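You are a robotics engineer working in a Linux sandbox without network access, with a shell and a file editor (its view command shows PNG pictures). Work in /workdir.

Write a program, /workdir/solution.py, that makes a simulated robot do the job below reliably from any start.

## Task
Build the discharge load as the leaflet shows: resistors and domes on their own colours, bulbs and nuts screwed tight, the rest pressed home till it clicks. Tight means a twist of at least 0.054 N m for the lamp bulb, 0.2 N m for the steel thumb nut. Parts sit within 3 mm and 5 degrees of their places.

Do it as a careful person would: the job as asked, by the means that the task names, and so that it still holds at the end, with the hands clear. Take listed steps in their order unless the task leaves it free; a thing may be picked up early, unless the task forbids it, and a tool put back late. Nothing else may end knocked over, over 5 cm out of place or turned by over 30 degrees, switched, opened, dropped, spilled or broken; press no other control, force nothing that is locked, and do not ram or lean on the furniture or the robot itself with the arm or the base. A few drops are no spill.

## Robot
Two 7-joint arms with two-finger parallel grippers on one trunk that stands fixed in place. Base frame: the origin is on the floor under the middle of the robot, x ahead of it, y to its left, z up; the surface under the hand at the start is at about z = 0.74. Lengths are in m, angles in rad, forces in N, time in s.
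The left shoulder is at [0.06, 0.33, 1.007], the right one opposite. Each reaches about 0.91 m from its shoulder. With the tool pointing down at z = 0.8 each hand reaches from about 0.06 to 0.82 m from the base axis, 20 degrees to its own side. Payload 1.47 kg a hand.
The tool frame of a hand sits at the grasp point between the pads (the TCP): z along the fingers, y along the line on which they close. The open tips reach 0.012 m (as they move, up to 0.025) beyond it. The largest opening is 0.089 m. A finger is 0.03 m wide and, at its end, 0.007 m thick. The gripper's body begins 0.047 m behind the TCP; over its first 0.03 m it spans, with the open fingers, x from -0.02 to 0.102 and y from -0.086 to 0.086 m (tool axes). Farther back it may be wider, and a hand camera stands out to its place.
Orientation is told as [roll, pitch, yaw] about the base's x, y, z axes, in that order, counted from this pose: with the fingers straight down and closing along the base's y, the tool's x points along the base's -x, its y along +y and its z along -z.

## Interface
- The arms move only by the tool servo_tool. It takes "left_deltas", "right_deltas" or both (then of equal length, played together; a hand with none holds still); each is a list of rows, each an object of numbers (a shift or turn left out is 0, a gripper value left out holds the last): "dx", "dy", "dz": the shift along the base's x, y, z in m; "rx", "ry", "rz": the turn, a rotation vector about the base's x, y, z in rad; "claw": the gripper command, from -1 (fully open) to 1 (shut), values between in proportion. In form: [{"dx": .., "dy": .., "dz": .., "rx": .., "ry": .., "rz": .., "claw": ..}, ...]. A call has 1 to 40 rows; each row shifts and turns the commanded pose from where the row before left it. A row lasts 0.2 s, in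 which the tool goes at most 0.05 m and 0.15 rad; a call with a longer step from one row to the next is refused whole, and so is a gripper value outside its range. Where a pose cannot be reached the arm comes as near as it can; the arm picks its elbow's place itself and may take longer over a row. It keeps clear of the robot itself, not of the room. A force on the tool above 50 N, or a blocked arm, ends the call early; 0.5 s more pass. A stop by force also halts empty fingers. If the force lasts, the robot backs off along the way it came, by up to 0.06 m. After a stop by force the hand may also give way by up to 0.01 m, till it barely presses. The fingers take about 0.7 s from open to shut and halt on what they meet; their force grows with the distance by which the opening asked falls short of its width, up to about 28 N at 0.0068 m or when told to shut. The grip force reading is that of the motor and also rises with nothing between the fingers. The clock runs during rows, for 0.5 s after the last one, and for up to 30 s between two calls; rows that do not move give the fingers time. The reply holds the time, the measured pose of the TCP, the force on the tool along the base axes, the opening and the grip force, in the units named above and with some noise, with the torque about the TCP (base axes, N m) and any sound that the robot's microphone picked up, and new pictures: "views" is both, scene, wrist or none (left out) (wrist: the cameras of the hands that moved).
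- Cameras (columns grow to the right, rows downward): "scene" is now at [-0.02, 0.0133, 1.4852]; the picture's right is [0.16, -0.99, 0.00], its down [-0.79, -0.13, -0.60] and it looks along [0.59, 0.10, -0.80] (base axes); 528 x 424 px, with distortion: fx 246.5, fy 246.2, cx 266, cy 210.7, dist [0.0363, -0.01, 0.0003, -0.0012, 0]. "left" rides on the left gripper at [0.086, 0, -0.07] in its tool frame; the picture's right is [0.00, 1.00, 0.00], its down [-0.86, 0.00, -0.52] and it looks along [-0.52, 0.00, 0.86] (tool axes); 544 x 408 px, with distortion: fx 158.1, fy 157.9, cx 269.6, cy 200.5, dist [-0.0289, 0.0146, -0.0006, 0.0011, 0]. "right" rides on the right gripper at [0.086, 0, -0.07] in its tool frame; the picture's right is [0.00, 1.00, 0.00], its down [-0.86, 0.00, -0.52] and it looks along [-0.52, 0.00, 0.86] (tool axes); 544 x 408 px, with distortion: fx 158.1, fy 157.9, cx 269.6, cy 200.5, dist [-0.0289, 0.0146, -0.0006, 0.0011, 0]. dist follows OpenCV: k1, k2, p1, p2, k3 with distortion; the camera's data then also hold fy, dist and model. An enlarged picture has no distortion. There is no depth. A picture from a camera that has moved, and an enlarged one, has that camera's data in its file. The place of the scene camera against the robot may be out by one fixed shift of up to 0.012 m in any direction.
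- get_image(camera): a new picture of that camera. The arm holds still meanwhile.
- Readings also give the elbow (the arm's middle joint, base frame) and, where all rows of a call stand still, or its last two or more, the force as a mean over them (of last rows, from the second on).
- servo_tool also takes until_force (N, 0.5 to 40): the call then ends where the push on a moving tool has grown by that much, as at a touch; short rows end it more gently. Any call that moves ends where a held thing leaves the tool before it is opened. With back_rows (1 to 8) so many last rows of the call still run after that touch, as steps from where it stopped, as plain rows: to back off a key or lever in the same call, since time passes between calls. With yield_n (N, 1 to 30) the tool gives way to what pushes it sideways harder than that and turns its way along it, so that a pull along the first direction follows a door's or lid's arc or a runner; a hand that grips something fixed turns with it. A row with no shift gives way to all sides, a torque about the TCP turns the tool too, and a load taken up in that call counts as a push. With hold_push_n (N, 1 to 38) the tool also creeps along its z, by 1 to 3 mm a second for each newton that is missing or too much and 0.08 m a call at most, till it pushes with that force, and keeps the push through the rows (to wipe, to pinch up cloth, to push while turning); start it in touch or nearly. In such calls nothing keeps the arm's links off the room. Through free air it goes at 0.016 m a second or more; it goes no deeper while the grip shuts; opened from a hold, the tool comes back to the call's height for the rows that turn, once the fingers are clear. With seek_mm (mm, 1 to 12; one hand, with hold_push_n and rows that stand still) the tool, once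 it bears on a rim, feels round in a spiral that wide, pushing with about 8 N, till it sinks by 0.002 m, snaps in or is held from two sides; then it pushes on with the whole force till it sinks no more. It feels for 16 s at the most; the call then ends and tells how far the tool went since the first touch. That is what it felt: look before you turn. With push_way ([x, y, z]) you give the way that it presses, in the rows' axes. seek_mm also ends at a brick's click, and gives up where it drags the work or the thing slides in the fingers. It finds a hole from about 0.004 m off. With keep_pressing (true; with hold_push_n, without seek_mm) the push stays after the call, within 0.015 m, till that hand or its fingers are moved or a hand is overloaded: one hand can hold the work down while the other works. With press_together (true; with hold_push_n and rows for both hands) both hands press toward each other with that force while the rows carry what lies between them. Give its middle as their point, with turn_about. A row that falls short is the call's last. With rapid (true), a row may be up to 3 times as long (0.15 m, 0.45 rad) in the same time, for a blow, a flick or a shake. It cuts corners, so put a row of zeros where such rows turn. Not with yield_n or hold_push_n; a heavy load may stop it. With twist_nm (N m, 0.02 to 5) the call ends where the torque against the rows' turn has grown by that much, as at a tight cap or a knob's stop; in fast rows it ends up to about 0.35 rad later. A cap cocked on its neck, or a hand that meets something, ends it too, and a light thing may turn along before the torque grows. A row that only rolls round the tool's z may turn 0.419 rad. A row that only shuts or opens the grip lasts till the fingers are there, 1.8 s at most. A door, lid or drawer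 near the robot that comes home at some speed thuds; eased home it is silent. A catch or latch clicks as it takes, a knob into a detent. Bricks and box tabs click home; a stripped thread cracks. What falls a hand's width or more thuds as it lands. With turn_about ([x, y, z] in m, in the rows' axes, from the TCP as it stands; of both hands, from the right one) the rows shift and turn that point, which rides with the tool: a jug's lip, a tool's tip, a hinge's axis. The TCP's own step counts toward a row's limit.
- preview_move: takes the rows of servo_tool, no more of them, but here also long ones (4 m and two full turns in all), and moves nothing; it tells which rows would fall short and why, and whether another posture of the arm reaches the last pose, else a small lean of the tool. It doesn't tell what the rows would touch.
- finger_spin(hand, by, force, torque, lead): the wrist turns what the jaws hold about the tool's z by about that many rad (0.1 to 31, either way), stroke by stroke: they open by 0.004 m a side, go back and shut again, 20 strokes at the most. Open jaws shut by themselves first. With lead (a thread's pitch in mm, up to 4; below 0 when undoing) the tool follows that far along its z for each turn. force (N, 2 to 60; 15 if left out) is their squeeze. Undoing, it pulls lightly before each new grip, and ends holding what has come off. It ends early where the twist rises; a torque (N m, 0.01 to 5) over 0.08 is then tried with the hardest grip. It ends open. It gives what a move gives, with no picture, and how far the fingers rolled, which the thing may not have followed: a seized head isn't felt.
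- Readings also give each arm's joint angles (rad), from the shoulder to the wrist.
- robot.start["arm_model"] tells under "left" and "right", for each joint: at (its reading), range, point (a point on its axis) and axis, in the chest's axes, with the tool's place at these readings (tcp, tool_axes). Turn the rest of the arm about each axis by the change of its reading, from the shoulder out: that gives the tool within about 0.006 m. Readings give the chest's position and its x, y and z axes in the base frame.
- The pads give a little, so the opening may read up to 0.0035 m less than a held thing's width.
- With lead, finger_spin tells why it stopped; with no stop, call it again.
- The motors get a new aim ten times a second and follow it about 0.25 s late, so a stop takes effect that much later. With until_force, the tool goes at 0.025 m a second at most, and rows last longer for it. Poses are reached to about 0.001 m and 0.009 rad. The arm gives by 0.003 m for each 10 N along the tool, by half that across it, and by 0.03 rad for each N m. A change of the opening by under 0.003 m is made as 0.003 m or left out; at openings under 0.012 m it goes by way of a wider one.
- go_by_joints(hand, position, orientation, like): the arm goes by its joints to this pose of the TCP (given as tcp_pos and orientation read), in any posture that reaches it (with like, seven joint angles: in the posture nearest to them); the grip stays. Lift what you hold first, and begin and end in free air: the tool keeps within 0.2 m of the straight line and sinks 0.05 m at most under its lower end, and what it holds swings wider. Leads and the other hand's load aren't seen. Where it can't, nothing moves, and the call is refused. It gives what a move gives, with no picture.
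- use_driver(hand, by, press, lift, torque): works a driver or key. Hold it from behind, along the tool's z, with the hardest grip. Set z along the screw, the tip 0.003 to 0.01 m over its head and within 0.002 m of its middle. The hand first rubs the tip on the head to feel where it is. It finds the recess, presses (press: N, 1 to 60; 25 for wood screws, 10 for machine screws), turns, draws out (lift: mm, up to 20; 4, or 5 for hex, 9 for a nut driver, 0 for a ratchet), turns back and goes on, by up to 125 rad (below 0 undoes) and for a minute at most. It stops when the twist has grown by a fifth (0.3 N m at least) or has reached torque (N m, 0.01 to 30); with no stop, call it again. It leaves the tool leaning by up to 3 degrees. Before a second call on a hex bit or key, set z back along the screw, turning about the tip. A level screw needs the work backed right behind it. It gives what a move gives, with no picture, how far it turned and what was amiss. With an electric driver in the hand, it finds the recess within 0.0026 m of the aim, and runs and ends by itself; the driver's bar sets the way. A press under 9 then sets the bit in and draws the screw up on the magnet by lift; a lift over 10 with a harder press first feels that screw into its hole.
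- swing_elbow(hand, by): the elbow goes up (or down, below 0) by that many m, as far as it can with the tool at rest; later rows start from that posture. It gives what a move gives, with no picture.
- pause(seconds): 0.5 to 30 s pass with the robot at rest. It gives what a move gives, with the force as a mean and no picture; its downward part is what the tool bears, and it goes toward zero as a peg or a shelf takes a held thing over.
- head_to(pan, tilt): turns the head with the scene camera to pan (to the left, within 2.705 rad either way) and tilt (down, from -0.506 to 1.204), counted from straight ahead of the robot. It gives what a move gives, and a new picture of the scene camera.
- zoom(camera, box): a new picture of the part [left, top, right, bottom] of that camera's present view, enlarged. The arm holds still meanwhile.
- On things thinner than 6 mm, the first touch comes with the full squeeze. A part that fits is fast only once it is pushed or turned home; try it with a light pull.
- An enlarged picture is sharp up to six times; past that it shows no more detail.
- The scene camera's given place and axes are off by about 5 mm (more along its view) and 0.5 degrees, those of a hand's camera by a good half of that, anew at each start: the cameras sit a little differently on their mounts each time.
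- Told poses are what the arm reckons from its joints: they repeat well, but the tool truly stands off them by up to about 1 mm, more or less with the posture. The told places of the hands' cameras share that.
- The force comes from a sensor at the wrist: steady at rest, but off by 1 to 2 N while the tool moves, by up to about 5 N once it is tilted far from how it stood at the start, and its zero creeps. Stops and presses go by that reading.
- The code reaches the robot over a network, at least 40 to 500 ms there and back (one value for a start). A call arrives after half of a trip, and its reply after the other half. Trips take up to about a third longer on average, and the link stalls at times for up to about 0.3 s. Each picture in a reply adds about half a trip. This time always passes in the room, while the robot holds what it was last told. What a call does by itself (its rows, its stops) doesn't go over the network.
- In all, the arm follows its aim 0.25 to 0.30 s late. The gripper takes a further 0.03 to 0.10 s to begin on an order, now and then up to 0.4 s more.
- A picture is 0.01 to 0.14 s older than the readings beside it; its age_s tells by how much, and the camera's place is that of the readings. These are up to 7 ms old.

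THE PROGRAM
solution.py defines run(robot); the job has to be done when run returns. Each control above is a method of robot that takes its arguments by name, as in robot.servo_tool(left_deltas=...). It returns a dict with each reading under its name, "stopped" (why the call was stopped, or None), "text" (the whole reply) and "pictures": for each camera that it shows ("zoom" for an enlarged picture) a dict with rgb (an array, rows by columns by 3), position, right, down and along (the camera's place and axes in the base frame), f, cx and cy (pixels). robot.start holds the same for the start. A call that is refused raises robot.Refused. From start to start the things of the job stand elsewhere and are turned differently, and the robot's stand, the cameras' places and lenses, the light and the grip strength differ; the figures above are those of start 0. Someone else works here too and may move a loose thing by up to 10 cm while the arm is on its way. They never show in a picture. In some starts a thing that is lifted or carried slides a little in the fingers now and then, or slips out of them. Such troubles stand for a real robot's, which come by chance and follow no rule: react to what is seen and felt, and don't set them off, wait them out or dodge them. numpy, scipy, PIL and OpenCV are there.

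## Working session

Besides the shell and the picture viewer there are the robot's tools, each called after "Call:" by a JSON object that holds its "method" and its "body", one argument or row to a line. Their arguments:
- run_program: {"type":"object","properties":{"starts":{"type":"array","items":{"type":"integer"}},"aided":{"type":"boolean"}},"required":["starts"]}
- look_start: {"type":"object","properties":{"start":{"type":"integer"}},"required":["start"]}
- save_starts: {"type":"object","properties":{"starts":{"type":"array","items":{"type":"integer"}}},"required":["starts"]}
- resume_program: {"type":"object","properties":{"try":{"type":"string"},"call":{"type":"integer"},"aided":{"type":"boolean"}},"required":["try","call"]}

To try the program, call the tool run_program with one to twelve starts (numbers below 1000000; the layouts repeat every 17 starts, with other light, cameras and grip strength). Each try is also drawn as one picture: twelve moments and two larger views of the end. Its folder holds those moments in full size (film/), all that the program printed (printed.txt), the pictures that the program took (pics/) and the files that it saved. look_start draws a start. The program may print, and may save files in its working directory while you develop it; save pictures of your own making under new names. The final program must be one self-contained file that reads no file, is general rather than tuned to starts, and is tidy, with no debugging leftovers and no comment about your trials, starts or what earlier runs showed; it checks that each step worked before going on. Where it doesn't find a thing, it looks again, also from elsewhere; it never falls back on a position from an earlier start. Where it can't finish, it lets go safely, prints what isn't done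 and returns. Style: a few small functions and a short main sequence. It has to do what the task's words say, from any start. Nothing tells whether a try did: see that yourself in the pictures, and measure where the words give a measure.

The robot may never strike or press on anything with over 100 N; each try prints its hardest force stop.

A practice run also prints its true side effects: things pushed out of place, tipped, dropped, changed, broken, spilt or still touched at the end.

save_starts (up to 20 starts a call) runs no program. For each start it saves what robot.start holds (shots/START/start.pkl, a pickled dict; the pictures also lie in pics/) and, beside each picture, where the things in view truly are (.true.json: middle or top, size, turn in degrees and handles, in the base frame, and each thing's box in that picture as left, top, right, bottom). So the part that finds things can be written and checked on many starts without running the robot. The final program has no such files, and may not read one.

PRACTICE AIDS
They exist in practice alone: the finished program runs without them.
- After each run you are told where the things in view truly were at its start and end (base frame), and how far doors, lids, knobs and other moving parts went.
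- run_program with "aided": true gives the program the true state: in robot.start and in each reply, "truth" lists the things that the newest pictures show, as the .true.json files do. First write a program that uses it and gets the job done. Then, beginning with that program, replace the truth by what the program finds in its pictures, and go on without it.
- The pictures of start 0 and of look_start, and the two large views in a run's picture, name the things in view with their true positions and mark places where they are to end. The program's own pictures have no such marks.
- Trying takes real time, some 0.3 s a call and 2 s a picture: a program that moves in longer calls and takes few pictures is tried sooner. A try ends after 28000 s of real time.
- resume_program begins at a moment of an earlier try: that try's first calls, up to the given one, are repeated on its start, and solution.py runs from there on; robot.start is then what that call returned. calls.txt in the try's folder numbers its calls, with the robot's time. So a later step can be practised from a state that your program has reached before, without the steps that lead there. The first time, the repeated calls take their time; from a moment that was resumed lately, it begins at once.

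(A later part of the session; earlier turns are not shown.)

```bash
cd /workdir && cat src/e_view.py src/f_find.py src/g_terrain.py src/h_hand.py
```

```text
# ---------------------------------------------------------------- pictures and edge fitting

MAT = np.float32([129, 150, 117])


def is_mat(rgb):
    red, green, blue = np.moveaxis(np.float32(rgb), -1, 0)
    return (green > 1.06 * red) & (green < 1.4 * red) & (green > 1.05 * blue) & (green > 40)


class View:
    """An undistorted picture with the pose of its camera."""

    def __init__(self, rgb, pose, focal, centre):
        self.rgb = cv2.GaussianBlur(np.float32(rgb), (0, 0), 0.8)
        self.pose, self.focal, self.centre = pose, focal, np.array(centre)
        self.size = np.array(self.rgb.shape[1::-1])
        red, green, blue = np.moveaxis(self.rgb * MAT[1] / MAT, 2, 0)
        self.tones = np.dstack([(red + green + blue) / 6, 1.5 * (red - green), blue - green])
        self.open = np.ones(self.rgb.shape[:2], np.uint8)
        self.screens = []

    @property
    def eye(self):
        return self.pose[:3, 3]

    def project(self, points):
        local = (points - self.eye) @ self.pose[:3, :3]
        return self.centre + self.focal * local[..., :2] / np.maximum(local[..., 2:], 1e-3)

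    def on_level(self, pixels, height):
        """The points at this height that show at the pixels."""
        rays = (np.asarray(pixels) - self.centre) / self.focal @ self.pose[:3, :2].T + self.pose[:3, 2]
        return self.eye + rays * (height - self.eye[2]) / np.minimum(rays[..., 2:], -1e-3)

    def covered(self, corners, border):
        """The pixels that a convex solid covers, with a border of this width."""
        polygon = cv2.convexHull(np.int32(self.project(corners)))
        inside = cv2.fillConvexPoly(np.zeros_like(self.open), polygon, 1)
        return cv2.polylines(inside, [polygon], True, 1, border).view(bool)

    def blank(self, corners, border):
        self.open[self.covered(corners, border)] = 0

    def holds(self, points):
        """Which points lie in the open part of the picture."""
        pixels = self.project(points)
        inside = np.all((pixels > 3) & (pixels < self.size - 4), axis=1)
        inside[inside] = self.open[tuple(np.int64(pixels[inside]).T[::-1])]
        return inside

    def frames(self, shape, pose):
        return self.holds(apply(pose, thinned(shape.faces[:, :3], 200))).mean() > 0.7

    def shows(self, points, own=None):
        """Which points lie in the picture and behind none of its screens (shapes with their poses)."""
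        shown = self.holds(points)
        for shape, pose in self.screens:
            if shape is not own and shown.any():
                back = inverse(pose)
                shown[shown] = ~shape.hides(apply(back, points[shown]), apply(back, self.eye))
        return shown

    def outline(self, shape, pose, most=3000):
        """The visible edge points in the shape's own frame, with the edges' normals in the picture."""
        edges = shape.outline(apply(inverse(pose), self.eye), most)
        edges = edges[self.shows(apply(pose, edges[:, :3]), shape)]
        way = self.project(apply(pose, edges[:, :3] + edges[:, 3:6] * 1e-4)) - self.project(apply(pose, edges[:, :3]))
        return edges[:, :3], unit(way)[:, ::-1] * (1, -1)

    def find_edges(self, pixels, normals, reach):
        """How far along each normal the nearest clear edge is, and how clear it is (0 to 1)."""
        steps = np.arange(-np.ceil(reach) - 2, np.ceil(reach) + 3)
        line = pixels[:, None] + steps[:, None] * normals[:, None]
        aside = normals[:, None, ::-1] * (1, -1)
        before, tones, after = (sample(self.tones, line + k * aside) for k in (-1.5, 0, 1.5))
        tones = (before + tones + after) / 3
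        across = np.linalg.norm(tones[:, 2:] - tones[:, :-2], axis=2) / 2
        lengthwise = np.linalg.norm(after - before, axis=2)[:, 2:-2] / 3
        low, middle, high = across[:, :-2], across[:, 1:-1], across[:, 2:]
        contrast = np.maximum(middle - 1.5 * lengthwise, 0) / (0.6 + 0.02 * tones[:, 2:-2, 0])
        clear = (middle >= low) * (middle > high) * contrast ** 2 / (1 + contrast ** 2)
        best = np.arange(len(pixels)), np.argmax(clear * contrast ** 0.3 / (1 + (steps[2:-2] / reach) ** 2), axis=1)
        between = (high - low)[best] / np.maximum(2 * (2 * middle - low - high)[best], 1e-6)
        return steps[2:-2][best[1]] + np.clip(between, -0.5, 0.5), clear[best]


def camera_pose(picture):
    pose = shift(*picture["position"])
    pose[:3, :3] = Rotation.from_matrix(np.transpose([picture[axis] for axis in ("right", "down", "along")])).as_matrix()
    return pose


def view_of(picture, pose):
    """The picture as a view, with its colours scaled so that the mat always looks the same."""
    rgb = picture["rgb"]
    mat = rgb[::4, ::4][is_mat(rgb[::4, ::4])]
    gain = MAT / np.percentile(mat, 70, axis=0) if len(mat) > 400 else 1
    return View(rgb * gain, pose, picture["f"], (picture["cx"], picture["cy"]))


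def lens_of(picture):
    return picture["f"], np.array([picture["cx"], picture["cy"]]), np.array(picture["rgb"].shape[1::-1])


def enlarged(robot, camera, lens, aim, correction):
    """A new, enlarged view. The aim gives its middle (right, down) and half its height, all at unit distance."""
    focal, centre, size = lens
    half = size / 2 * np.clip(2 * aim[2] * focal / size[1], 1 / 6, 0.9)
    middle = np.clip(centre + np.multiply(focal, aim[:2]), half + 1, size - half - 1)
    picture = robot.zoom(camera=camera, box=np.r_[middle - half, middle + half].tolist())["pictures"]["zoom"]
    return view_of(picture, camera_pose(picture) @ correction)


def sample(image, pixels):
    pixels = np.float32(pixels)
    return cv2.remap(image, pixels[..., 0], pixels[..., 1], cv2.INTER_LINEAR, borderMode=cv2.BORDER_REPLICATE)


def nudge(values):
    """The small motion given by three shifts and three turns."""
    return shift(*values[:3]) @ turn(values[3:6])


def fit_edges(sightings, spread, reaches=(4, 3, 2, 1.2, 0.8, 0.6)):
    """Find the values that lay outlines on the edges in the pictures.

    sightings(values) lists (view, shape, pose); spread is how far from zero each value may be; reaches is how far
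    edges are sought in each round, in mm. Returns the values and the share of each outline that lies on an edge.
    """
    spread = np.asarray(spread, float)
    values = np.zeros(len(spread))
    for reach in reaches:
        varied = [sightings((values + 1e-3 * step) * spread) for step in np.eye(len(spread))]
        slopes, gaps, weights, shares = [np.zeros((0, len(spread)))], [[]], [[]], []
        for k, (view, shape, pose) in enumerate(sightings(values * spread)):
            points, normals = view.outline(shape, pose)
            if len(points) < 8:
                shares.append(0.0)
                continue
            pixels = view.project(apply(pose, points))
            scale = view.focal * MM / np.linalg.norm(apply(pose, points.mean(0)) - view.eye)
            width = max(reach * scale, 2.0)
            gap, clear = view.find_edges(pixels, normals, width)
            moves = np.array([view.project(apply(other[k][2], points)) - pixels for other in varied])
            slopes.append(np.sum(moves * normals, 2).T * 1e3 / width)
            gaps.append(gap / width)
            weights.append(clear)
            shares.append(np.mean(clear * np.exp(-(gap / max(0.6 * scale, 1.2)) ** 2)))
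        slopes, gaps, weights = np.concatenate(slopes), np.concatenate(gaps), np.concatenate(weights)
        change = np.zeros(len(spread))
        for tolerance in (0.8, 0.5, 0.35, 0.35):
            trust = weights / (1 + ((gaps - slopes @ change) / tolerance) ** 2) ** 2
            change = np.linalg.solve(slopes.T * trust @ slopes + np.eye(len(spread)), slopes.T @ (trust * gaps) - values)
        values = values + change
    return values * spread, np.array(shares)


def fit_pose(views, shape, pose, spread, reaches):
    """The pose nearby that fits the views best, and the mean share of the outlines that lies on edges."""
    values, shares = fit_edges(lambda values: [(view, shape, nudged(pose, values)) for view in views], spread, reaches)
    return nudged(pose, values), shares.mean()


# ---------------------------------------------------------------- finding things by colour and outline

# For each colour: how it looks beside the mat, and the spread of log(red / green) and of log(blue / green).
PALETTE = {
    "mat": (MAT, 0.05, 0.08), "grey": ((170, 163, 145), 0.05, 0.06), "white": ((205, 194, 170), 0.05, 0.07),
    "steel": ((125, 122, 100), 0.09, 0.1), "black": ((20, 20, 16), 0.12, 0.12), "shade": ((45, 40, 33), 0.6, 0.4),
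    "red": ((164, 23, 11), 0.4, 0.2), "green": ((40, 112, 44), 0.3, 0.25), "brown": ((122, 66, 37), 0.17, 0.15),
    "blue": ((56, 84, 136), 0.17, 0.15), "sky": ((80, 125, 165), 0.1, 0.09), "yellow": ((205, 168, 18), 0.07, 0.45),
    "orange": ((223, 110, 22), 0.09, 0.25), "wood": ((170, 120, 65), 0.08, 0.15), "brass": ((160, 115, 30), 0.1, 0.35),
}
DIRECTIONS = 8


def overhead(views, low, high, pixel):
    """The pictures of one camera joined into one that looks straight down at a part of the table."""
    eye = views[0].eye
    xs, ys = np.meshgrid(np.arange(high[0], low[0], -pixel), np.arange(high[1], low[1], -pixel), indexing="ij")
    ground = np.dstack([xs, ys, np.full(xs.shape, TABLE)])
    total, weights = MAT * 1e-6, 1e-6
    for view in views:
        pixels = view.project(ground)
        weight = np.clip(np.minimum(pixels, view.size - 1 - pixels).min(2), 0, 30) * sample(view.open, pixels)
        total, weights = total + weight[..., None] * sample(view.rgb, pixels), weights + weight[..., None]
    joined = View(total / weights, shift(*eye) @ turn(Z * np.pi / 2) @ DOWN, (eye[2] - TABLE) / pixel,
                  (high - eye[:2])[::-1] / pixel)
    joined.open = np.uint8(weights[..., 0] > 1)
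    return joined


def colour_features(rgb):
    red, green, blue = np.log(np.moveaxis(np.float32(rgb), -1, 0) + 8)
    return red - green, blue - green, np.maximum(np.maximum(red, green), blue)


class Survey:
    """A view from above, sorted into edges and colours, in which things are rated and sought."""

    def __init__(self, view):
        self.view, self.pixel = view, (view.eye[2] - TABLE) / view.focal
        right, down = (cv2.Sobel(view.tones, cv2.CV_32F, k, 1 - k, scale=1 / 8) for k in (1, 0))
        slopes = np.float32([np.linalg.norm(right * np.cos(a) + down * np.sin(a), axis=2)
                             for a in np.float32(np.arange(DIRECTIONS) * np.pi / DIRECTIONS)])
        contrast = np.maximum(slopes - 1.5 * np.roll(slopes, DIRECTIONS // 2, 0), 0) / (0.6 + 0.02 * view.tones[..., 0])
        self.edges = np.array([cv2.dilate(c ** 2 / (1 + c ** 2), np.ones((3, 3))) for c in contrast])
        features, self.likeness = colour_features(view.rgb), {}
        for name, (rgb, red_spread, blue_spread) in PALETTE.items():
            red, blue, light = (seen - known for seen, known in zip(features, colour_features(rgb)))
            light = light / np.where((light < 0) | (name in ("steel", "black")), np.float32(0.6), np.float32(0.3))
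            self.likeness[name] = (1 + ((red / red_spread) ** 2 + (blue / blue_spread) ** 2 + light ** 2) / 8) ** -4
        self.explained = self.likeness["mat"] + 0.04

    def explain(self, shape, pose):
        """Discount the pixels that this thing accounts for."""
        for colour, hull in zip(shape.colours, shape.hulls):
            if colour:
                inside = self.view.covered(apply(pose, hull.points), 5)
                self.explained[inside] += 6 * self.likeness[colour][inside]

    def rate(self, shape, pose, reach=0.0, stride=1):
        """The best match (0 to 1) of the shape within reach of the pose, and the pose that gives it."""
        view = self.view
        points, normals = view.outline(shape, pose, 200)
        faces = shape.surface(apply(inverse(pose), view.eye), 200)
        faces = faces[view.shows(apply(pose, faces[:, :3]), shape)]
        if min(len(points), len(faces)) < 12:
            return 0.0, pose
        steps = np.arange(-(count := int(reach / self.pixel / stride)), count + 1) * stride
        moves = np.add.outer(steps * view.size[0], steps).reshape(-1, 1)

        def places(rows):
            return moves + np.int64(np.round(view.project(apply(pose, rows[:, :3])))) @ (1, view.size[0])

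        ways = np.int64(np.round(np.arctan2(normals[:, 1], normals[:, 0]) / np.pi * DIRECTIONS)) % DIRECTIONS
        edges = self.edges.take(places(points) + ways * self.explained.size, mode="clip").mean(1)
        colours, total, weights = np.array(shape.colours)[faces[:, -1].astype(int)], 0, 1e-6
        for colour in set(colours) - {None}:
            pixels = places(faces[colours == colour])
            likeness, weight = self.likeness[colour].take(pixels, mode="clip"), pixels.shape[1] ** 0.7
            total += weight * np.mean(likeness / (likeness + self.explained.take(pixels, mode="clip")), axis=1)
            weights += weight
        scores = total / weights * (0.1 + 0.9 * edges ** 2)
        down, right = divmod(scores.argmax(), len(steps))
        return scores.max(), shift(-steps[down] * self.pixel, -steps[right] * self.pixel) @ pose

    def seeds(self, colour, size, count):
        """The pixels around which most of this colour is not yet accounted for."""
        evidence = self.likeness[colour] / (self.likeness[colour] + self.explained) * self.view.open
        width = max(3, int(size / self.pixel / 3))
        density = cv2.blur(cv2.blur(evidence[::3, ::3] ** 2, (width, width)), (width // 2 + 1, width // 2 + 1))
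        for _ in range(count):
            _, peak, _, place = cv2.minMaxLoc(density)
            if peak > 0.12:
                cv2.circle(density, place, width, 0, -1)
                yield 3 * np.array(place)

    def settle(self, shape, pose):
        """The best match close to a rough pose, and the pose that gives it."""
        reach = 5 * MM + 0.06 * shape.radius
        pose = max((self.rate(shape, swung(pose, k * DEG), reach, 2) for k in (0, -2, 2, -4, 4, -6, 6)), key=first)[1]
        tilt = 0.002 / shape.radius
        fitted = fit_pose([self.view], shape, pose, (4 * MM, 4 * MM, 0, tilt, tilt, 6 * DEG), (4, 3, 2, 1))[0]
        return max(self.rate(shape, pose, MM), self.rate(shape, fitted), key=first)

    def seek(self, thing):
        """The best matches of the thing anywhere in the view, each with its pose."""
        shape, found = thing.shape, []
        for pixel in self.seeds(shape.colour, shape.girth, 6):
            rough = [self.rate(shape, shift(*self.view.on_level(pixel, rest[2, 3])[:2]) @ rest,
                               0.5 * shape.radius + 3 * MM, 2 + int(shape.radius / self.pixel / 50))
                     for rest in thing.rests()]
            found += [self.settle(shape, pose) for score, pose in sorted(rough, key=first)[-2:] if score > 0.08]
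        return found


# ---------------------------------------------------------------- what stands in the way

class Terrain:
    """The heights of the things on the table, on a grid of 1 mm."""

    LOW, CELLS = np.array([-0.1, -0.85]), np.array([1250, 1750])

    def __init__(self, things):
        self.heights, self.widened = np.full(self.CELLS, TABLE, np.float32), {}
        for thing in things:
            for hull in thing.shape.hulls:
                self.add(apply(thing.pose, hull.points), np.unique(hull.equations.round(7), axis=0) @ inverse(thing.pose))

    def cells(self, points):
        return np.clip(np.int64((points[..., :2] - self.LOW) / MM + 0.5), 0, self.CELLS - 1)

    def add(self, corners, planes):
        area = tuple(map(slice, self.cells(corners.min(0)), self.cells(corners.max(0)) + 1))
        inside = 0.5 * MM - (np.moveaxis(np.mgrid[area], 0, 2) * MM + self.LOW) @ planes[:, :2].T - planes[:, 3]
        upward = planes[:, 2] > -1e-6
        top = (inside[..., upward] / (planes[upward, 2] + 2e-6)).min(2)
        bottom = (inside[..., ~upward] / planes[~upward, 2]).max(2)
        self.heights[area] = np.maximum(self.heights[area], np.where(top > bottom, top, 0))

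    def under(self, points, margin):
        """The greatest height within this many mm of each point."""
        if margin not in self.widened:
            brush = cv2.getStructuringElement(cv2.MORPH_ELLIPSE if margin < 9 else cv2.MORPH_RECT, [2 * margin + 1] * 2)
            self.widened[margin] = cv2.dilate(self.heights, brush)
        return self.widened[margin].take(self.cells(points) @ (self.CELLS[1], 1))

    def clearance(self, points, margin):
        return points[..., 2] - self.under(points, margin)


# ---------------------------------------------------------------- one arm with its hand and camera

class Trouble(Exception):
    """A step did not go as it should."""


# Balls that cover the arm: the link that each rides on, and its place from the shoulder with all joints at zero.
LINKS = [2, 2, 2, 3, 3, 4, 4, 5, 5]
BALLS = np.array([(0, 0, 170), (52, 60, 293), (52, -60, 293), (-15, 0, 376), (-25, 0, 466), (-25, 0, 556), (-25, 0, 636),
                  (-101, 0, 626), (-101, 0, 686)]) * MM


class Hand:
    def __init__(self, robot, name):
        self.robot, self.name = robot, name
        self.aim, self.correction = np.eye(4), np.eye(4)
        self.load = self.hold = None
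        self.held_width, self.clicked = 0.0, False
        self.set_lift(0.0)
        self.note(robot.start)
        picture = robot.get_image(camera=name)["pictures"][name]
        self.lens, self.mount = lens_of(picture), inverse(self.pose) @ camera_pose(picture)

    def set_lift(self, lift):
        """Allow for the hand standing this much higher than its arm tells."""
        self.lift = Z * lift
        self.arm = Arm(self.robot.start["arm_model"][self.name], self.robot.start["chest position"] + self.lift)

    def note(self, reply):
        position, orientation, self.posture, self.force, self.torque, self.width = (
            np.array(reply[f"{self.name}_{key}"], float)
            for key in ("tcp_pos", "orientation", "joint angles", "ft_force", "torque", "width"))
        self.pose = shift(*position + self.lift) @ turn(Rotation.from_euler("xyz", orientation).as_rotvec()) @ DOWN
        self.clicked = "snap" in reply.get("heard", "") or self.clicked and "pop" not in reply.get("heard", "")
        if np.linalg.norm((self.aim - self.pose) * (0.1, 0.1, 0.1, 1)) > 3 * MM:
            self.aim = self.pose
        if self.load and self.width < self.held_width - 4 * MM:
            self.load = None
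            raise Trouble("it slipped from the fingers")
        return reply

    def rest(self):
        return self.note(self.robot.pause(seconds=0.5))

    def play(self, rows, **options):
        return self.note(self.robot.servo_tool(**{f"{self.name}_deltas": rows}, **options))

    def glide(self, *goals, step=0.005, **options):
        """Go straight from pose to pose."""
        legs = [np.r_[(b - a)[:3, 3], turn_between(a, b)] for a, b in zip([self.aim, *goals], goals)]
        counts = np.array([max(np.linalg.norm(leg[:3]) / step, np.linalg.norm(leg[3:]) / 0.1) for leg in legs])
        counts = np.int64(counts * min(1, (40 - len(legs)) / (counts.sum() + 1e-6))) + 1
        self.aim = goals[-1]
        return self.play([dict(zip(("dx", "dy", "dz", "rx", "ry", "rz"), (leg / count).tolist()))
                          for leg, count in zip(legs, counts) for _ in range(count)], **options)

    def grip(self, width):
        return self.play([{"claw": float(np.clip(1 - 2 * width / WIDEST, -1, 1))}])

    def swing(self, posture, stride=0.9):
        """Go to a posture by the joints, in stretches short enough to keep to the straight way between them."""
        count = int(np.abs(posture - self.posture)[:6].max() / stride) + 1
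        for stop in np.linspace(self.posture, posture, count + 1)[1:]:
            pose = self.arm.frames([stop])[0, 6] @ self.arm.tool
            try:
                reply = self.robot.go_by_joints(
                    hand=self.name, position=(pose[:3, 3] - self.lift).tolist(), like=stop.tolist(),
                    orientation=Rotation.from_matrix((pose @ DOWN)[:3, :3]).as_euler("xyz").tolist())
                self.aim = pose
                if self.note(reply)["stopped"]:
                    raise Trouble(reply["stopped"])
            except self.robot.Refused:
                if stride < 0.2:
                    raise
                self.swing(stop, stride / 3)

    def balls(self, frames):
        links = frames[:, LINKS, :3]
        return np.einsum("pbij,bj->pbi", links[..., :3], BALLS + self.arm.shoulder) + links[..., 3]

    def skin(self):
        """Points on the hand and on its load, in the tool's frame."""
        points = thinned(hand_shape(round(self.width / MM)).edges[:, :3], 400)
        return np.vstack([points, apply(self.hold, thinned(self.load.shape.edges[:, :3], 150))]) if self.load else points

    def look(self, point, radius):
        """An enlarged view of a point's surroundings, with the hand itself blanked out."""
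        self.rest()
        x, y, depth = apply(inverse(self.pose @ self.mount @ self.correction), point)
        view = enlarged(self.robot, self.name, self.lens, np.array([x, y, radius]) / max(depth, 0.02), self.correction)
        view.pose = shift(*self.lift) @ view.pose
        for _, corners in hand_solids(self.width)[:9]:
            view.blank(apply(self.pose, corners * MM), 1 + int(view.focal * 0.012))
        return view
```

```bash
cd /workdir && cat src/i_bench.py src/j_grasp.py
```

```text
# ---------------------------------------------------------------- the workplace: what is where, and moving about in it

OUTWARD = turn(Z * np.pi) @ DOWN
PARKED = {"left": shift(0.3, 0.33, 1.25) @ OUTWARD, "right": shift(0.3, -0.4, 1.25) @ OUTWARD}
AREA = np.array([(0.2, -0.8), (1.05, 0.85)])
SURE, LIKELY = 0.5, 0.2


class Bench:
    def __init__(self, robot):
        self.robot, self.steps = robot, leaflet_steps()
        self.hands = [Hand(robot, "left"), Hand(robot, "right")]
        self.board, self.leaflet = Thing("board", BOARD), Thing("leaflet", LEAFLET)
        self.parts = [part for step in self.steps for part in step]
        self.things = [self.board, self.leaflet, Thing("large rack", LARGE_RACK), Thing("small rack", SMALL_RACK, 2),
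                       *self.parts, Thing("stand", STAND, 2)]
        self.mat, self.scene_correction = AREA, np.eye(4)

    def terrain(self, without=None):
        return Terrain([thing for thing in self.things if thing.pose is not None and thing is not without])

    def other(self, hand):
        return self.hands[hand is self.hands[0]]

    @property
    def wall(self):
        return self.mat[1, 1]

    # Moving

    def room(self, hand, postures, terrain, skin=None):
        """How far the arm (and the given points on its hand) keeps from each kind of obstacle, less a margin."""
        frames = hand.arm.frames(postures)
        balls, other = hand.balls(frames), self.other(hand)
        others = np.vstack([other.balls(other.arm.frames([other.posture]))[0], other.arm.shoulder,
                            apply(other.pose, [(0, 0, -0.02), (0.03, 0, -0.1)])])
        tools = frames[:, 6] @ hand.arm.tool
        own = np.concatenate([balls, tools[:, None, :3, 3]], axis=1)
        room = [terrain.clearance(balls[:, 3:], 60) - 0.06, self.wall - 0.09 - balls[..., 1],
                np.linalg.norm(own[:, :, None] - others, axis=3).min(2) - 0.18, own[:, 5:, 0] - 0.12]
        if skin is not None:
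            skin = skin @ tools[:, :3, :3].transpose(0, 2, 1) + tools[:, None, :3, 3]
            room += [terrain.clearance(skin, 20) - 0.025, self.wall - 0.03 - skin[..., 1]]
            if hand.load:
                room += [tools[:, :2, 3] - self.mat[0] - 0.06, TABLE + 0.22 - tools[:, 2:3, 3]]
        return np.transpose([kind.min(1) for kind in room])

    def posture_for(self, hand, pose, terrain, near=None):
        """The easiest free posture for a pose, or the one closest to a given posture, and its cost."""
        postures = hand.arm.postures(pose, margin=0.1)
        if not len(postures):
            return np.inf, None
        slack = np.minimum(postures - hand.arm.limits[:, 0], hand.arm.limits[:, 1] - postures)
        costs = postures ** 2 @ (0.15, 0, 0.4, 0, 0.05, 0, 0.01) + np.exp(-slack / 0.2).sum(1) * 3
        costs += np.exp((0.7 - postures[:, 3]) / 0.25)
        if near is not None:
            costs = np.abs(postures - near).max(1)
        postures, costs = postures[np.argsort(costs)[:40]], np.sort(costs)[:40]
        room = self.room(hand, postures, terrain).min(1)
        costs = np.where(room > 0, costs + 0.3 * np.exp(-np.abs(room) / 0.02), np.inf)
        return costs.min(), postures[costs.argmin()]

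    def routes(self, hand, goal, terrain):
        """Free ways through joint space from the present posture to a goal, the most direct first."""
        skin, chance = hand.skin(), np.random.default_rng(0)
        least = np.minimum(self.room(hand, [hand.posture, goal], terrain, skin).min(0), 0) - MM
        for spread in np.linspace(0, 0.8, 400):
            shares = np.array([[0.4 * chance.random()], [1 - 0.4 * chance.random()]])
            detour = hand.posture + shares * (goal - hand.posture) + chance.normal(0, spread, 7)
            stops = [*np.clip(detour, *(hand.arm.limits + (0.1, -0.1)).T), goal] if spread else [goal]
            path = [np.linspace(a, b, int(np.abs(b - a).max() / 0.04) + 2) for a, b in zip([hand.posture, *stops], stops)]
            if np.all(self.room(hand, np.vstack(path), terrain, skin) > least):
                yield stops

    def clear_over(self, hand, pose, terrain):
        """The pose, raised until the hand and its load are well clear of everything."""
        return shift(z=max(0, 0.035 - terrain.clearance(apply(pose, hand.skin()), 20).min())) @ pose

    def rise(self, hand):
        terrain = self.terrain()
        for _ in range(3):
            if (risen := self.clear_over(hand, hand.pose, terrain))[2, 3] > hand.pose[2, 3] + 5 * MM:
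                hand.glide(risen, step=0.01)

    def reaches(self, hand, pose, near=None):
        """Rise into free air and go to a pose, or to the lowest one in free air over it. Tells whether it got there."""
        terrain = self.terrain()
        self.rise(hand)
        cost, goal = self.posture_for(hand, self.clear_over(hand, pose, terrain), terrain, near)
        for _ in range(3 if cost < np.inf else 0):
            begun = hand.posture
            for stops in itertools.islice(self.routes(hand, goal, terrain), 5):
                try:
                    for stop in stops:
                        hand.swing(stop)
                    return True
                except self.robot.Refused:
                    if hand.posture is not begun:
                        break
        note('NO WAY', cost, p6(pose))
        return False

    def travel(self, hand, pose, near=None):
        if not self.reaches(hand, pose, near):
            raise Trouble(f"the {hand.name} arm has no free way")

    def park(self, hand):
        if np.linalg.norm(hand.pose - PARKED[hand.name]) > 0.05:
            self.travel(hand, PARKED[hand.name])

    # Looking

    def overview(self):
        """The whole mat from the head camera, joined from enlarged pictures, with both arms out of the way."""
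        for hand in self.hands:
            self.park(hand)
        lens = lens_of(self.robot.head_to(pan=0, tilt=0.9)["pictures"]["scene"])
        aims = [(x, -0.14, 0.22) for x in (-0.5, 0, 0.5)] + [(x, 0.23, 0.22) for x in (-0.72, -0.24, 0.24, 0.72)]
        return [enlarged(self.robot, "scene", lens, aim, self.scene_correction) for aim in aims]

    def find_fixtures(self, views):
        """The mat, whose left edge lies against the wall, and the board and the leaflet on it."""
        view = overhead(views, *AREA, 2 * MM)
        mat = cv2.morphologyEx(is_mat(view.rgb) * view.open, cv2.MORPH_OPEN, np.ones((7, 7)))
        columns, rows = (np.flatnonzero(mat.mean(axis) > 0.2) for axis in (0, 1))
        self.mat = view.on_level([(columns[-1], rows[-1] - 10), (columns[0], rows[0] + 8)], TABLE)[:, :2]
        silhouettes = View(np.where(mat[..., None], MAT, PALETTE["white"][0]), view.pose, view.focal, view.centre)
        for thing, seen in ((self.board, views), (self.leaflet, [silhouettes])):
            score, thing.pose = max(Survey(overhead(seen, *self.mat, 1.5 * MM)).seek(thing), key=first, default=(0, None))
            if score < LIKELY:
                raise Trouble(f"the {thing.name} is not to be seen")
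            thing.pose, thing.fixed, thing.score = thing.levelled(thing.pose), True, score

    def take_stock(self, views, low, high, pixel):
        """Bring up to date where the loose things in a part of the table are."""
        view = overhead(views, np.maximum(low, self.mat[0]), np.minimum(high, self.mat[1]), pixel)
        corners = apply(self.leaflet.pose, LEAFLET.edges[:, :3])
        view.blank(corners[corners[:, 2] < (TABLE + 3 * view.eye[2]) / 4], 5)
        view.screens = [(PLINTH, self.board.pose)]
        survey, doubtful = Survey(view), {}

        def accept(thing, pose, score):
            thing.pose, thing.score = pose, score
            survey.explain(thing.shape, pose)
            del doubtful[thing]

        for thing in self.things:
            if any(hand.load is thing for hand in self.hands):
                continue
            if thing.pose is None:
                doubtful[thing] = []
            elif not thing.fixed and view.frames(thing.shape, thing.pose):
                score, pose = survey.settle(thing.shape, thing.pose)
                if score > SURE:
                    thing.pose = pose
                else:
                    doubtful[thing], thing.pose = [(1.3, pose)], None
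            if thing.pose is not None:
                survey.explain(thing.shape, thing.pose)
        for thing in sorted(doubtful, key=lambda thing: -thing.shape.girth * thing.shape.radius):
            matches = survey.seek(thing)
            doubtful[thing] += [(1, pose) for score, pose in matches if score > LIKELY]
            score, pose = max(matches, key=first, default=(0, None))
            if score > SURE:
                accept(thing, pose, score)
        while doubtful:
            score, thing, pose = max(((favour * survey.rate(thing.shape, pose)[0], thing, pose) for thing, matches
                                      in doubtful.items() for favour, pose in matches), key=first, default=(0, 0, 0))
            if score < LIKELY:
                break
            accept(thing, pose, score)
        return view

    def sight_board(self, views):
        """Where the board seems to be in the views of one camera, as a view, points on the board and their pixels."""
        middle = self.board.pose[:2, 3]
        survey = Survey(overhead(views, middle - (0.2, 0.3), middle + (0.2, 0.3), MM))
        rough = survey.settle(BOARD, survey.rate(BOARD, self.board.pose, 0.05, 3)[1])[1]
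        view = views[0] if len(views) == 1 else survey.view
        pose, share = fit_pose([view], BOARD, rough, [5 * MM] * 3 + [DEG] * 3, (5, 4, 3, 2, 1.2, 0.8, 0.6))
        points = view.outline(BOARD, pose)[0]
        note('board seen', p6(pose), share)
        return [(views[0], points, views[0].project(apply(pose, points)))] if share > 0.35 else []

    def align(self, sightings, camera_spread, board_spread):
        """Move the board to where all sightings agree, and return the correction of the camera's pose."""
        def misses(values):
            board, correction = nudged(self.board.pose, values[:6] * board_spread), nudge(values[6:] * camera_spread)
            gaps = [view.project(apply(view.pose @ inverse(view.pose @ correction) @ board, points)) - pixels
                    for view, points, pixels in sightings]
            return np.r_[np.vstack(gaps).ravel() / 5, values]

        values = least_squares(misses, np.zeros(12)).x; res=misses(values).std()*5
        self.board.pose = nudged(self.board.pose, values[:6] * board_spread)
        note('aligned', p6(self.board.pose), p6(nudge(values[6:] * camera_spread)), res)
        return nudge(values[6:] * camera_spread)

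    def calibrate(self, hand):
        """Find how the hand's camera truly sits, from views of the board from several sides."""
        sightings = []
        middle = apply(self.board.pose, (-0.01, 0.07 * np.sign(hand.arm.shoulder[1]), 0.03))
        outward = np.arctan2(*(middle - hand.arm.shoulder)[1::-1])
        for yaw, lean in ((-120, -10), (-55, 20), (0, -10), (55, 20), (120, -10)):
            if self.reaches(hand, shift(*middle) @ turn(Z * outward) @ turn(-Y * 0.2) @ turn(Z * yaw * DEG) @ OUTWARD
                            @ turn(Y * lean * DEG) @ shift(-0.06, 0, -0.13)):
                sightings += self.sight_board([hand.look(middle, 0.15)])
        if len(sightings) < 2:
            raise Trouble(f"the {hand.name} hand does not see the board")
        hand.correction = hand.correction @ self.align(
            sightings, [4 * MM] * 3 + [0.5 * DEG] * 3, (0.03, 0.03, 2 * MM, 0.1 * DEG, 0.1 * DEG, 2 * DEG))
        hand.set_lift(TABLE - self.board.pose[2, 3])
        self.board.pose = self.board.levelled(self.board.pose)
        self.park(hand)

    def get_ready(self):
        views = self.overview()
        self.find_fixtures(views)
        for hand in self.hands:
            self.calibrate(hand)
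        self.scene_correction = self.align(self.sight_board(views), [8 * MM] * 3 + [0.6 * DEG] * 3, np.zeros(6))
        views, board = self.overview(), self.board.pose
        self.find_fixtures(views)
        self.board.pose = board
        self.take_stock(views, *self.mat, MM)


# ---------------------------------------------------------------- choosing a grasp

TIPS = np.array([(x, 0, z) for x in range(-56, 57, 4) for z in np.arange(-24, 26, 1.5)]) * MM
Stance = collections.namedtuple("Stance", "part tool posture")
Plan = collections.namedtuple("Plan", "cost kind hand pinch start end")
NO_PLAN = Plan(25, None, None, None, None, None)
SHUT = Pinch(None, 0.0, None, 0.0)


@functools.cache
def jaws(width, gap):
    """Points on the hand, both shut on this width and opened by the gap, counted from the middle of the shut tips."""
    shapes = [hand_shape(round(opening / MM)) for opening in (width, width + 2 * gap)]
    return np.vstack([rows[:, :3] for shape in shapes for rows in (shape.edges, shape.faces)]) - Z * tip_reach(width)


def styles(part, pinch, step):
    """The tool's directions in the part's frame, each with the places for the tips and how poorly they hold."""
    patch = apply(pinch.frame, pinch.patch)
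    for tilt in np.arange(-180, 180, step):
        if tilt and part.fold == ROUND and abs(pinch.frame[:3, 1] @ part.axis) > 0.9 or part.axis is Y and abs(tilt) > 70:
            continue
        frame = pinch.frame @ turn(Y * tilt * DEG) @ DOWN
        on_pad = apply(inverse(frame), patch) - TIPS[:, None]
        inset = np.minimum(0.015 - np.abs(on_pad[..., 0]), 0.02 - np.abs(on_pad[..., 2] + 0.02))
        depth = inset.max(1)
        held = inset > np.minimum(depth - MM, MM)[:, None]
        held = held / held.sum(1, keepdims=True)
        middle = held @ patch
        spread = np.sqrt(np.abs(held @ patch ** 2 - middle ** 2).sum(1))
        costs = (6 * np.exp(-depth / (2.7 * MM)) + np.minimum(3.5 * MM / (spread + MM), 2) ** 2
                 + np.sqrt(middle ** 2 @ (1, 1, 0.1)) / 0.012 + (GAP - pinch.gap) / (0.5 * MM))
        usable = depth > (-0.1 * min(pinch.width, 0.025) if part.fold == ROUND else 1.5 * MM)
        usable &= TIPS[:, 2] - apply(inverse(frame), part.shape.corners)[:, 2].min() < 0.052
        if usable.any():
            yield frame, TIPS[usable], costs[usable]


def slant_cost(frame):
    """Hands that point down and close level are best; those that lean too far are ruled out."""
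    slant, skew = np.arccos(np.clip(-frame[2, 2], -1, 1)), abs(frame[2, 1])
    return (slant / (45 * DEG)) ** 2 + 6 * skew ** 2 if slant < 70 * DEG and skew < 0.75 else np.inf


def crowding(bench, terrain, points, moves):
    """The cost of how near the points of a hand come to other things, for each of the moves."""
    to_wall = bench.wall - points[:, 1].max() - moves[:, 1]
    costs = np.where(to_wall > 8 * MM, np.exp(-np.abs(to_wall) / 0.02), np.inf)
    near = points[terrain.clearance(points, 60) + moves[:, 2].min() < 6 * MM]
    near = near[np.argsort(near[:, 2])]
    near = near[np.unique(terrain.cells(near) @ (terrain.CELLS[1], 1), return_index=True)[1]]
    level, which = np.unique(moves.round(3) * (1, 1, 0), axis=0, return_inverse=True)
    for margin, cost in ((0, np.inf), (1, 3), (2, 1), (5, 0.5)):
        clearance = terrain.clearance(near + level[:, None], margin).min(1, initial=1)[which.ravel()] + moves[:, 2]
        costs += np.where(clearance < MM, cost, 0.5 * np.exp(-np.abs(clearance) / MM))
        if np.isinf(costs).all():
            break
    return costs


def stances(bench, hand, terrain, pinch, grasp, tips, poses, allowance=np.inf):
    """For each place of the tips, the cost of the best of the part's poses, and that pose with the arm's posture."""
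    costs, chosen = np.full(len(tips), np.inf), np.full(len(tips), None)
    for slant, pose in sorted(((slant_cost(pose @ grasp), pose) for pose in poses), key=first):
        frame, places = pose @ grasp, tips - Z * tip_reach(pinch.width)
        if slant < min(allowance, costs.min() + 0.5):
            cost, posture = bench.posture_for(hand, frame @ shift(*places.mean(0)), terrain)
            if cost + slant < min(allowance, costs.min() + 0.5):
                points = apply(frame, jaws(pinch.width, pinch.gap))
                cost = cost + slant + crowding(bench, terrain, points, tips @ frame[:3, :3].T)
                for k in np.flatnonzero(cost < costs):
                    costs[k], chosen[k] = cost[k], Stance(pose, frame @ shift(*places[k]), posture)
    return costs, chosen


def plan_grasp(bench, hands, part, pose, terrain, kind):
    """The best grasp of the part in this pose. One of the kind "seat" must also serve to put it into its seat."""
    ends, pinches = [part.alike(pose)], part.pinches + [pinch._replace(gap=GAP / 2) for pinch in part.pinches]
    if kind == "seat":
        ends, pinches = [*ends, part.alike(bench.board.pose @ part.seat)], part.pinches
    best, options = NO_PLAN, []
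    for pinch in pinches:
        for grasp, tips, costs in styles(part, pinch, 15 / len(ends)):
            slants = sum(min(slant_cost(pose @ grasp) for pose in poses) for poses in ends)
            options.append((costs.min() + slants, pinch, grasp, tips, costs))
    for (least, pinch, grasp, tips, costs), hand in itertools.product(sorted(options, key=first), hands):
        if least + 0.3 < best.cost:
            chosen = []
            for poses in ends:
                more, found = stances(bench, hand, terrain, pinch, grasp, tips, poses, best.cost - costs.min())
                costs, chosen = costs + more, [*chosen, found]
            k = costs.argmin()
            best = min(best, Plan(costs[k], kind, hand, pinch, chosen[0][k], chosen[-1][k]), key=first)
    return best


def push_strokes(part, terrain):
    """The free ways to slide the part: how hemmed in it then is, a frame facing the side to push on, and the stroke."""
    body = apply(part.pose, thinned(part.shape.faces[:, :3], 400))
    along = part.pose[:3, :3] @ (part.axis if abs(part.pose[2, :3] @ part.axis) < 0.7 else X)
    lowest = min(terrain.clearance(body, 0).min(), 0) - MM
    for side, veer in itertools.product(range(4), (-0.5, 0, 0.5)):
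        face = shift(*part.pose[:3, 3]) @ turn(Z * (np.arctan2(along[1], along[0]) + side * np.pi / 2))
        steps = np.outer(np.arange(8, 41, 4) * MM, (face @ turn(Z * veer))[:3, 0])
        steps = steps[np.cumprod(np.mean(terrain.clearance(body + steps[:, None], 0) < max(lowest, -3 * MM), 1) < 0.01) > 0]
        if len(steps) > 1:
            hemmed = np.mean(terrain.under(body + steps[-1], 14) > face[2, 3] - 3 * MM)
            yield 10 * hemmed - len(steps) / 3 + 3, face @ shift(apply(inverse(face), body)[:, 0].min()), steps[-1]


def plan_push(bench, hands, part, terrain):
    """The best stroke of the shut fingers that slides the part toward open space."""
    best = NO_PLAN
    for (hemmed, face, stroke), hand in itertools.product(sorted(push_strokes(part, terrain), key=first), hands):
        for yaw, lean, aside, height in itertools.product((0, 90, 180, 270), (0, 0.4), (0, -0.007, 0.007), (-0.003, 0.002)):
            grasp = (shift(-0.003, aside, height) @ turn(-Y * lean) @ shift(-0.007 if yaw % 180 else -0.015)
                     @ turn(Z * yaw * DEG) @ DOWN)
            tips = np.outer(np.linspace(0, 1, 5), stroke @ (face @ grasp)[:3, :3])
            cost = 6 + hemmed + (abs(aside) + height) / 0.005
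            costs, found = stances(bench, hand, terrain, SHUT, grasp, tips, [face], best.cost - cost)
            best = min(best, Plan(cost + costs.max(), "push", hand, SHUT, found[0], found[-1]), key=first)
    return best


def choose_plan(bench, part, hands):
    """Take the part straight to its seat; failing that, aside to a free spot; failing that, push it or look closer."""
    terrain = bench.terrain(without=part)
    plan, detour = plan_grasp(bench, hands, part, part.pose, terrain, "seat"), 5.5 + 2 * part.moves
    if plan.cost > detour + 1:
        aside = plan_grasp(bench, hands, part, part.pose, terrain, "aside")
        plan = aside if aside.cost + detour < plan.cost or not plan.hand else plan
    if plan.cost > 12 - 2 * part.misses:
        push = plan_push(bench, hands, part, terrain)
        plan = push if push.hand and push.cost < plan.cost + 2 * part.misses else plan
    if not plan.hand:
        plan = plan_grasp(bench, hands, part, part.pose, Terrain([]), "look")
    note('plan', part.name, desc(plan))
    if not plan.hand:
        raise Trouble("it is out of reach")
    return plan
```

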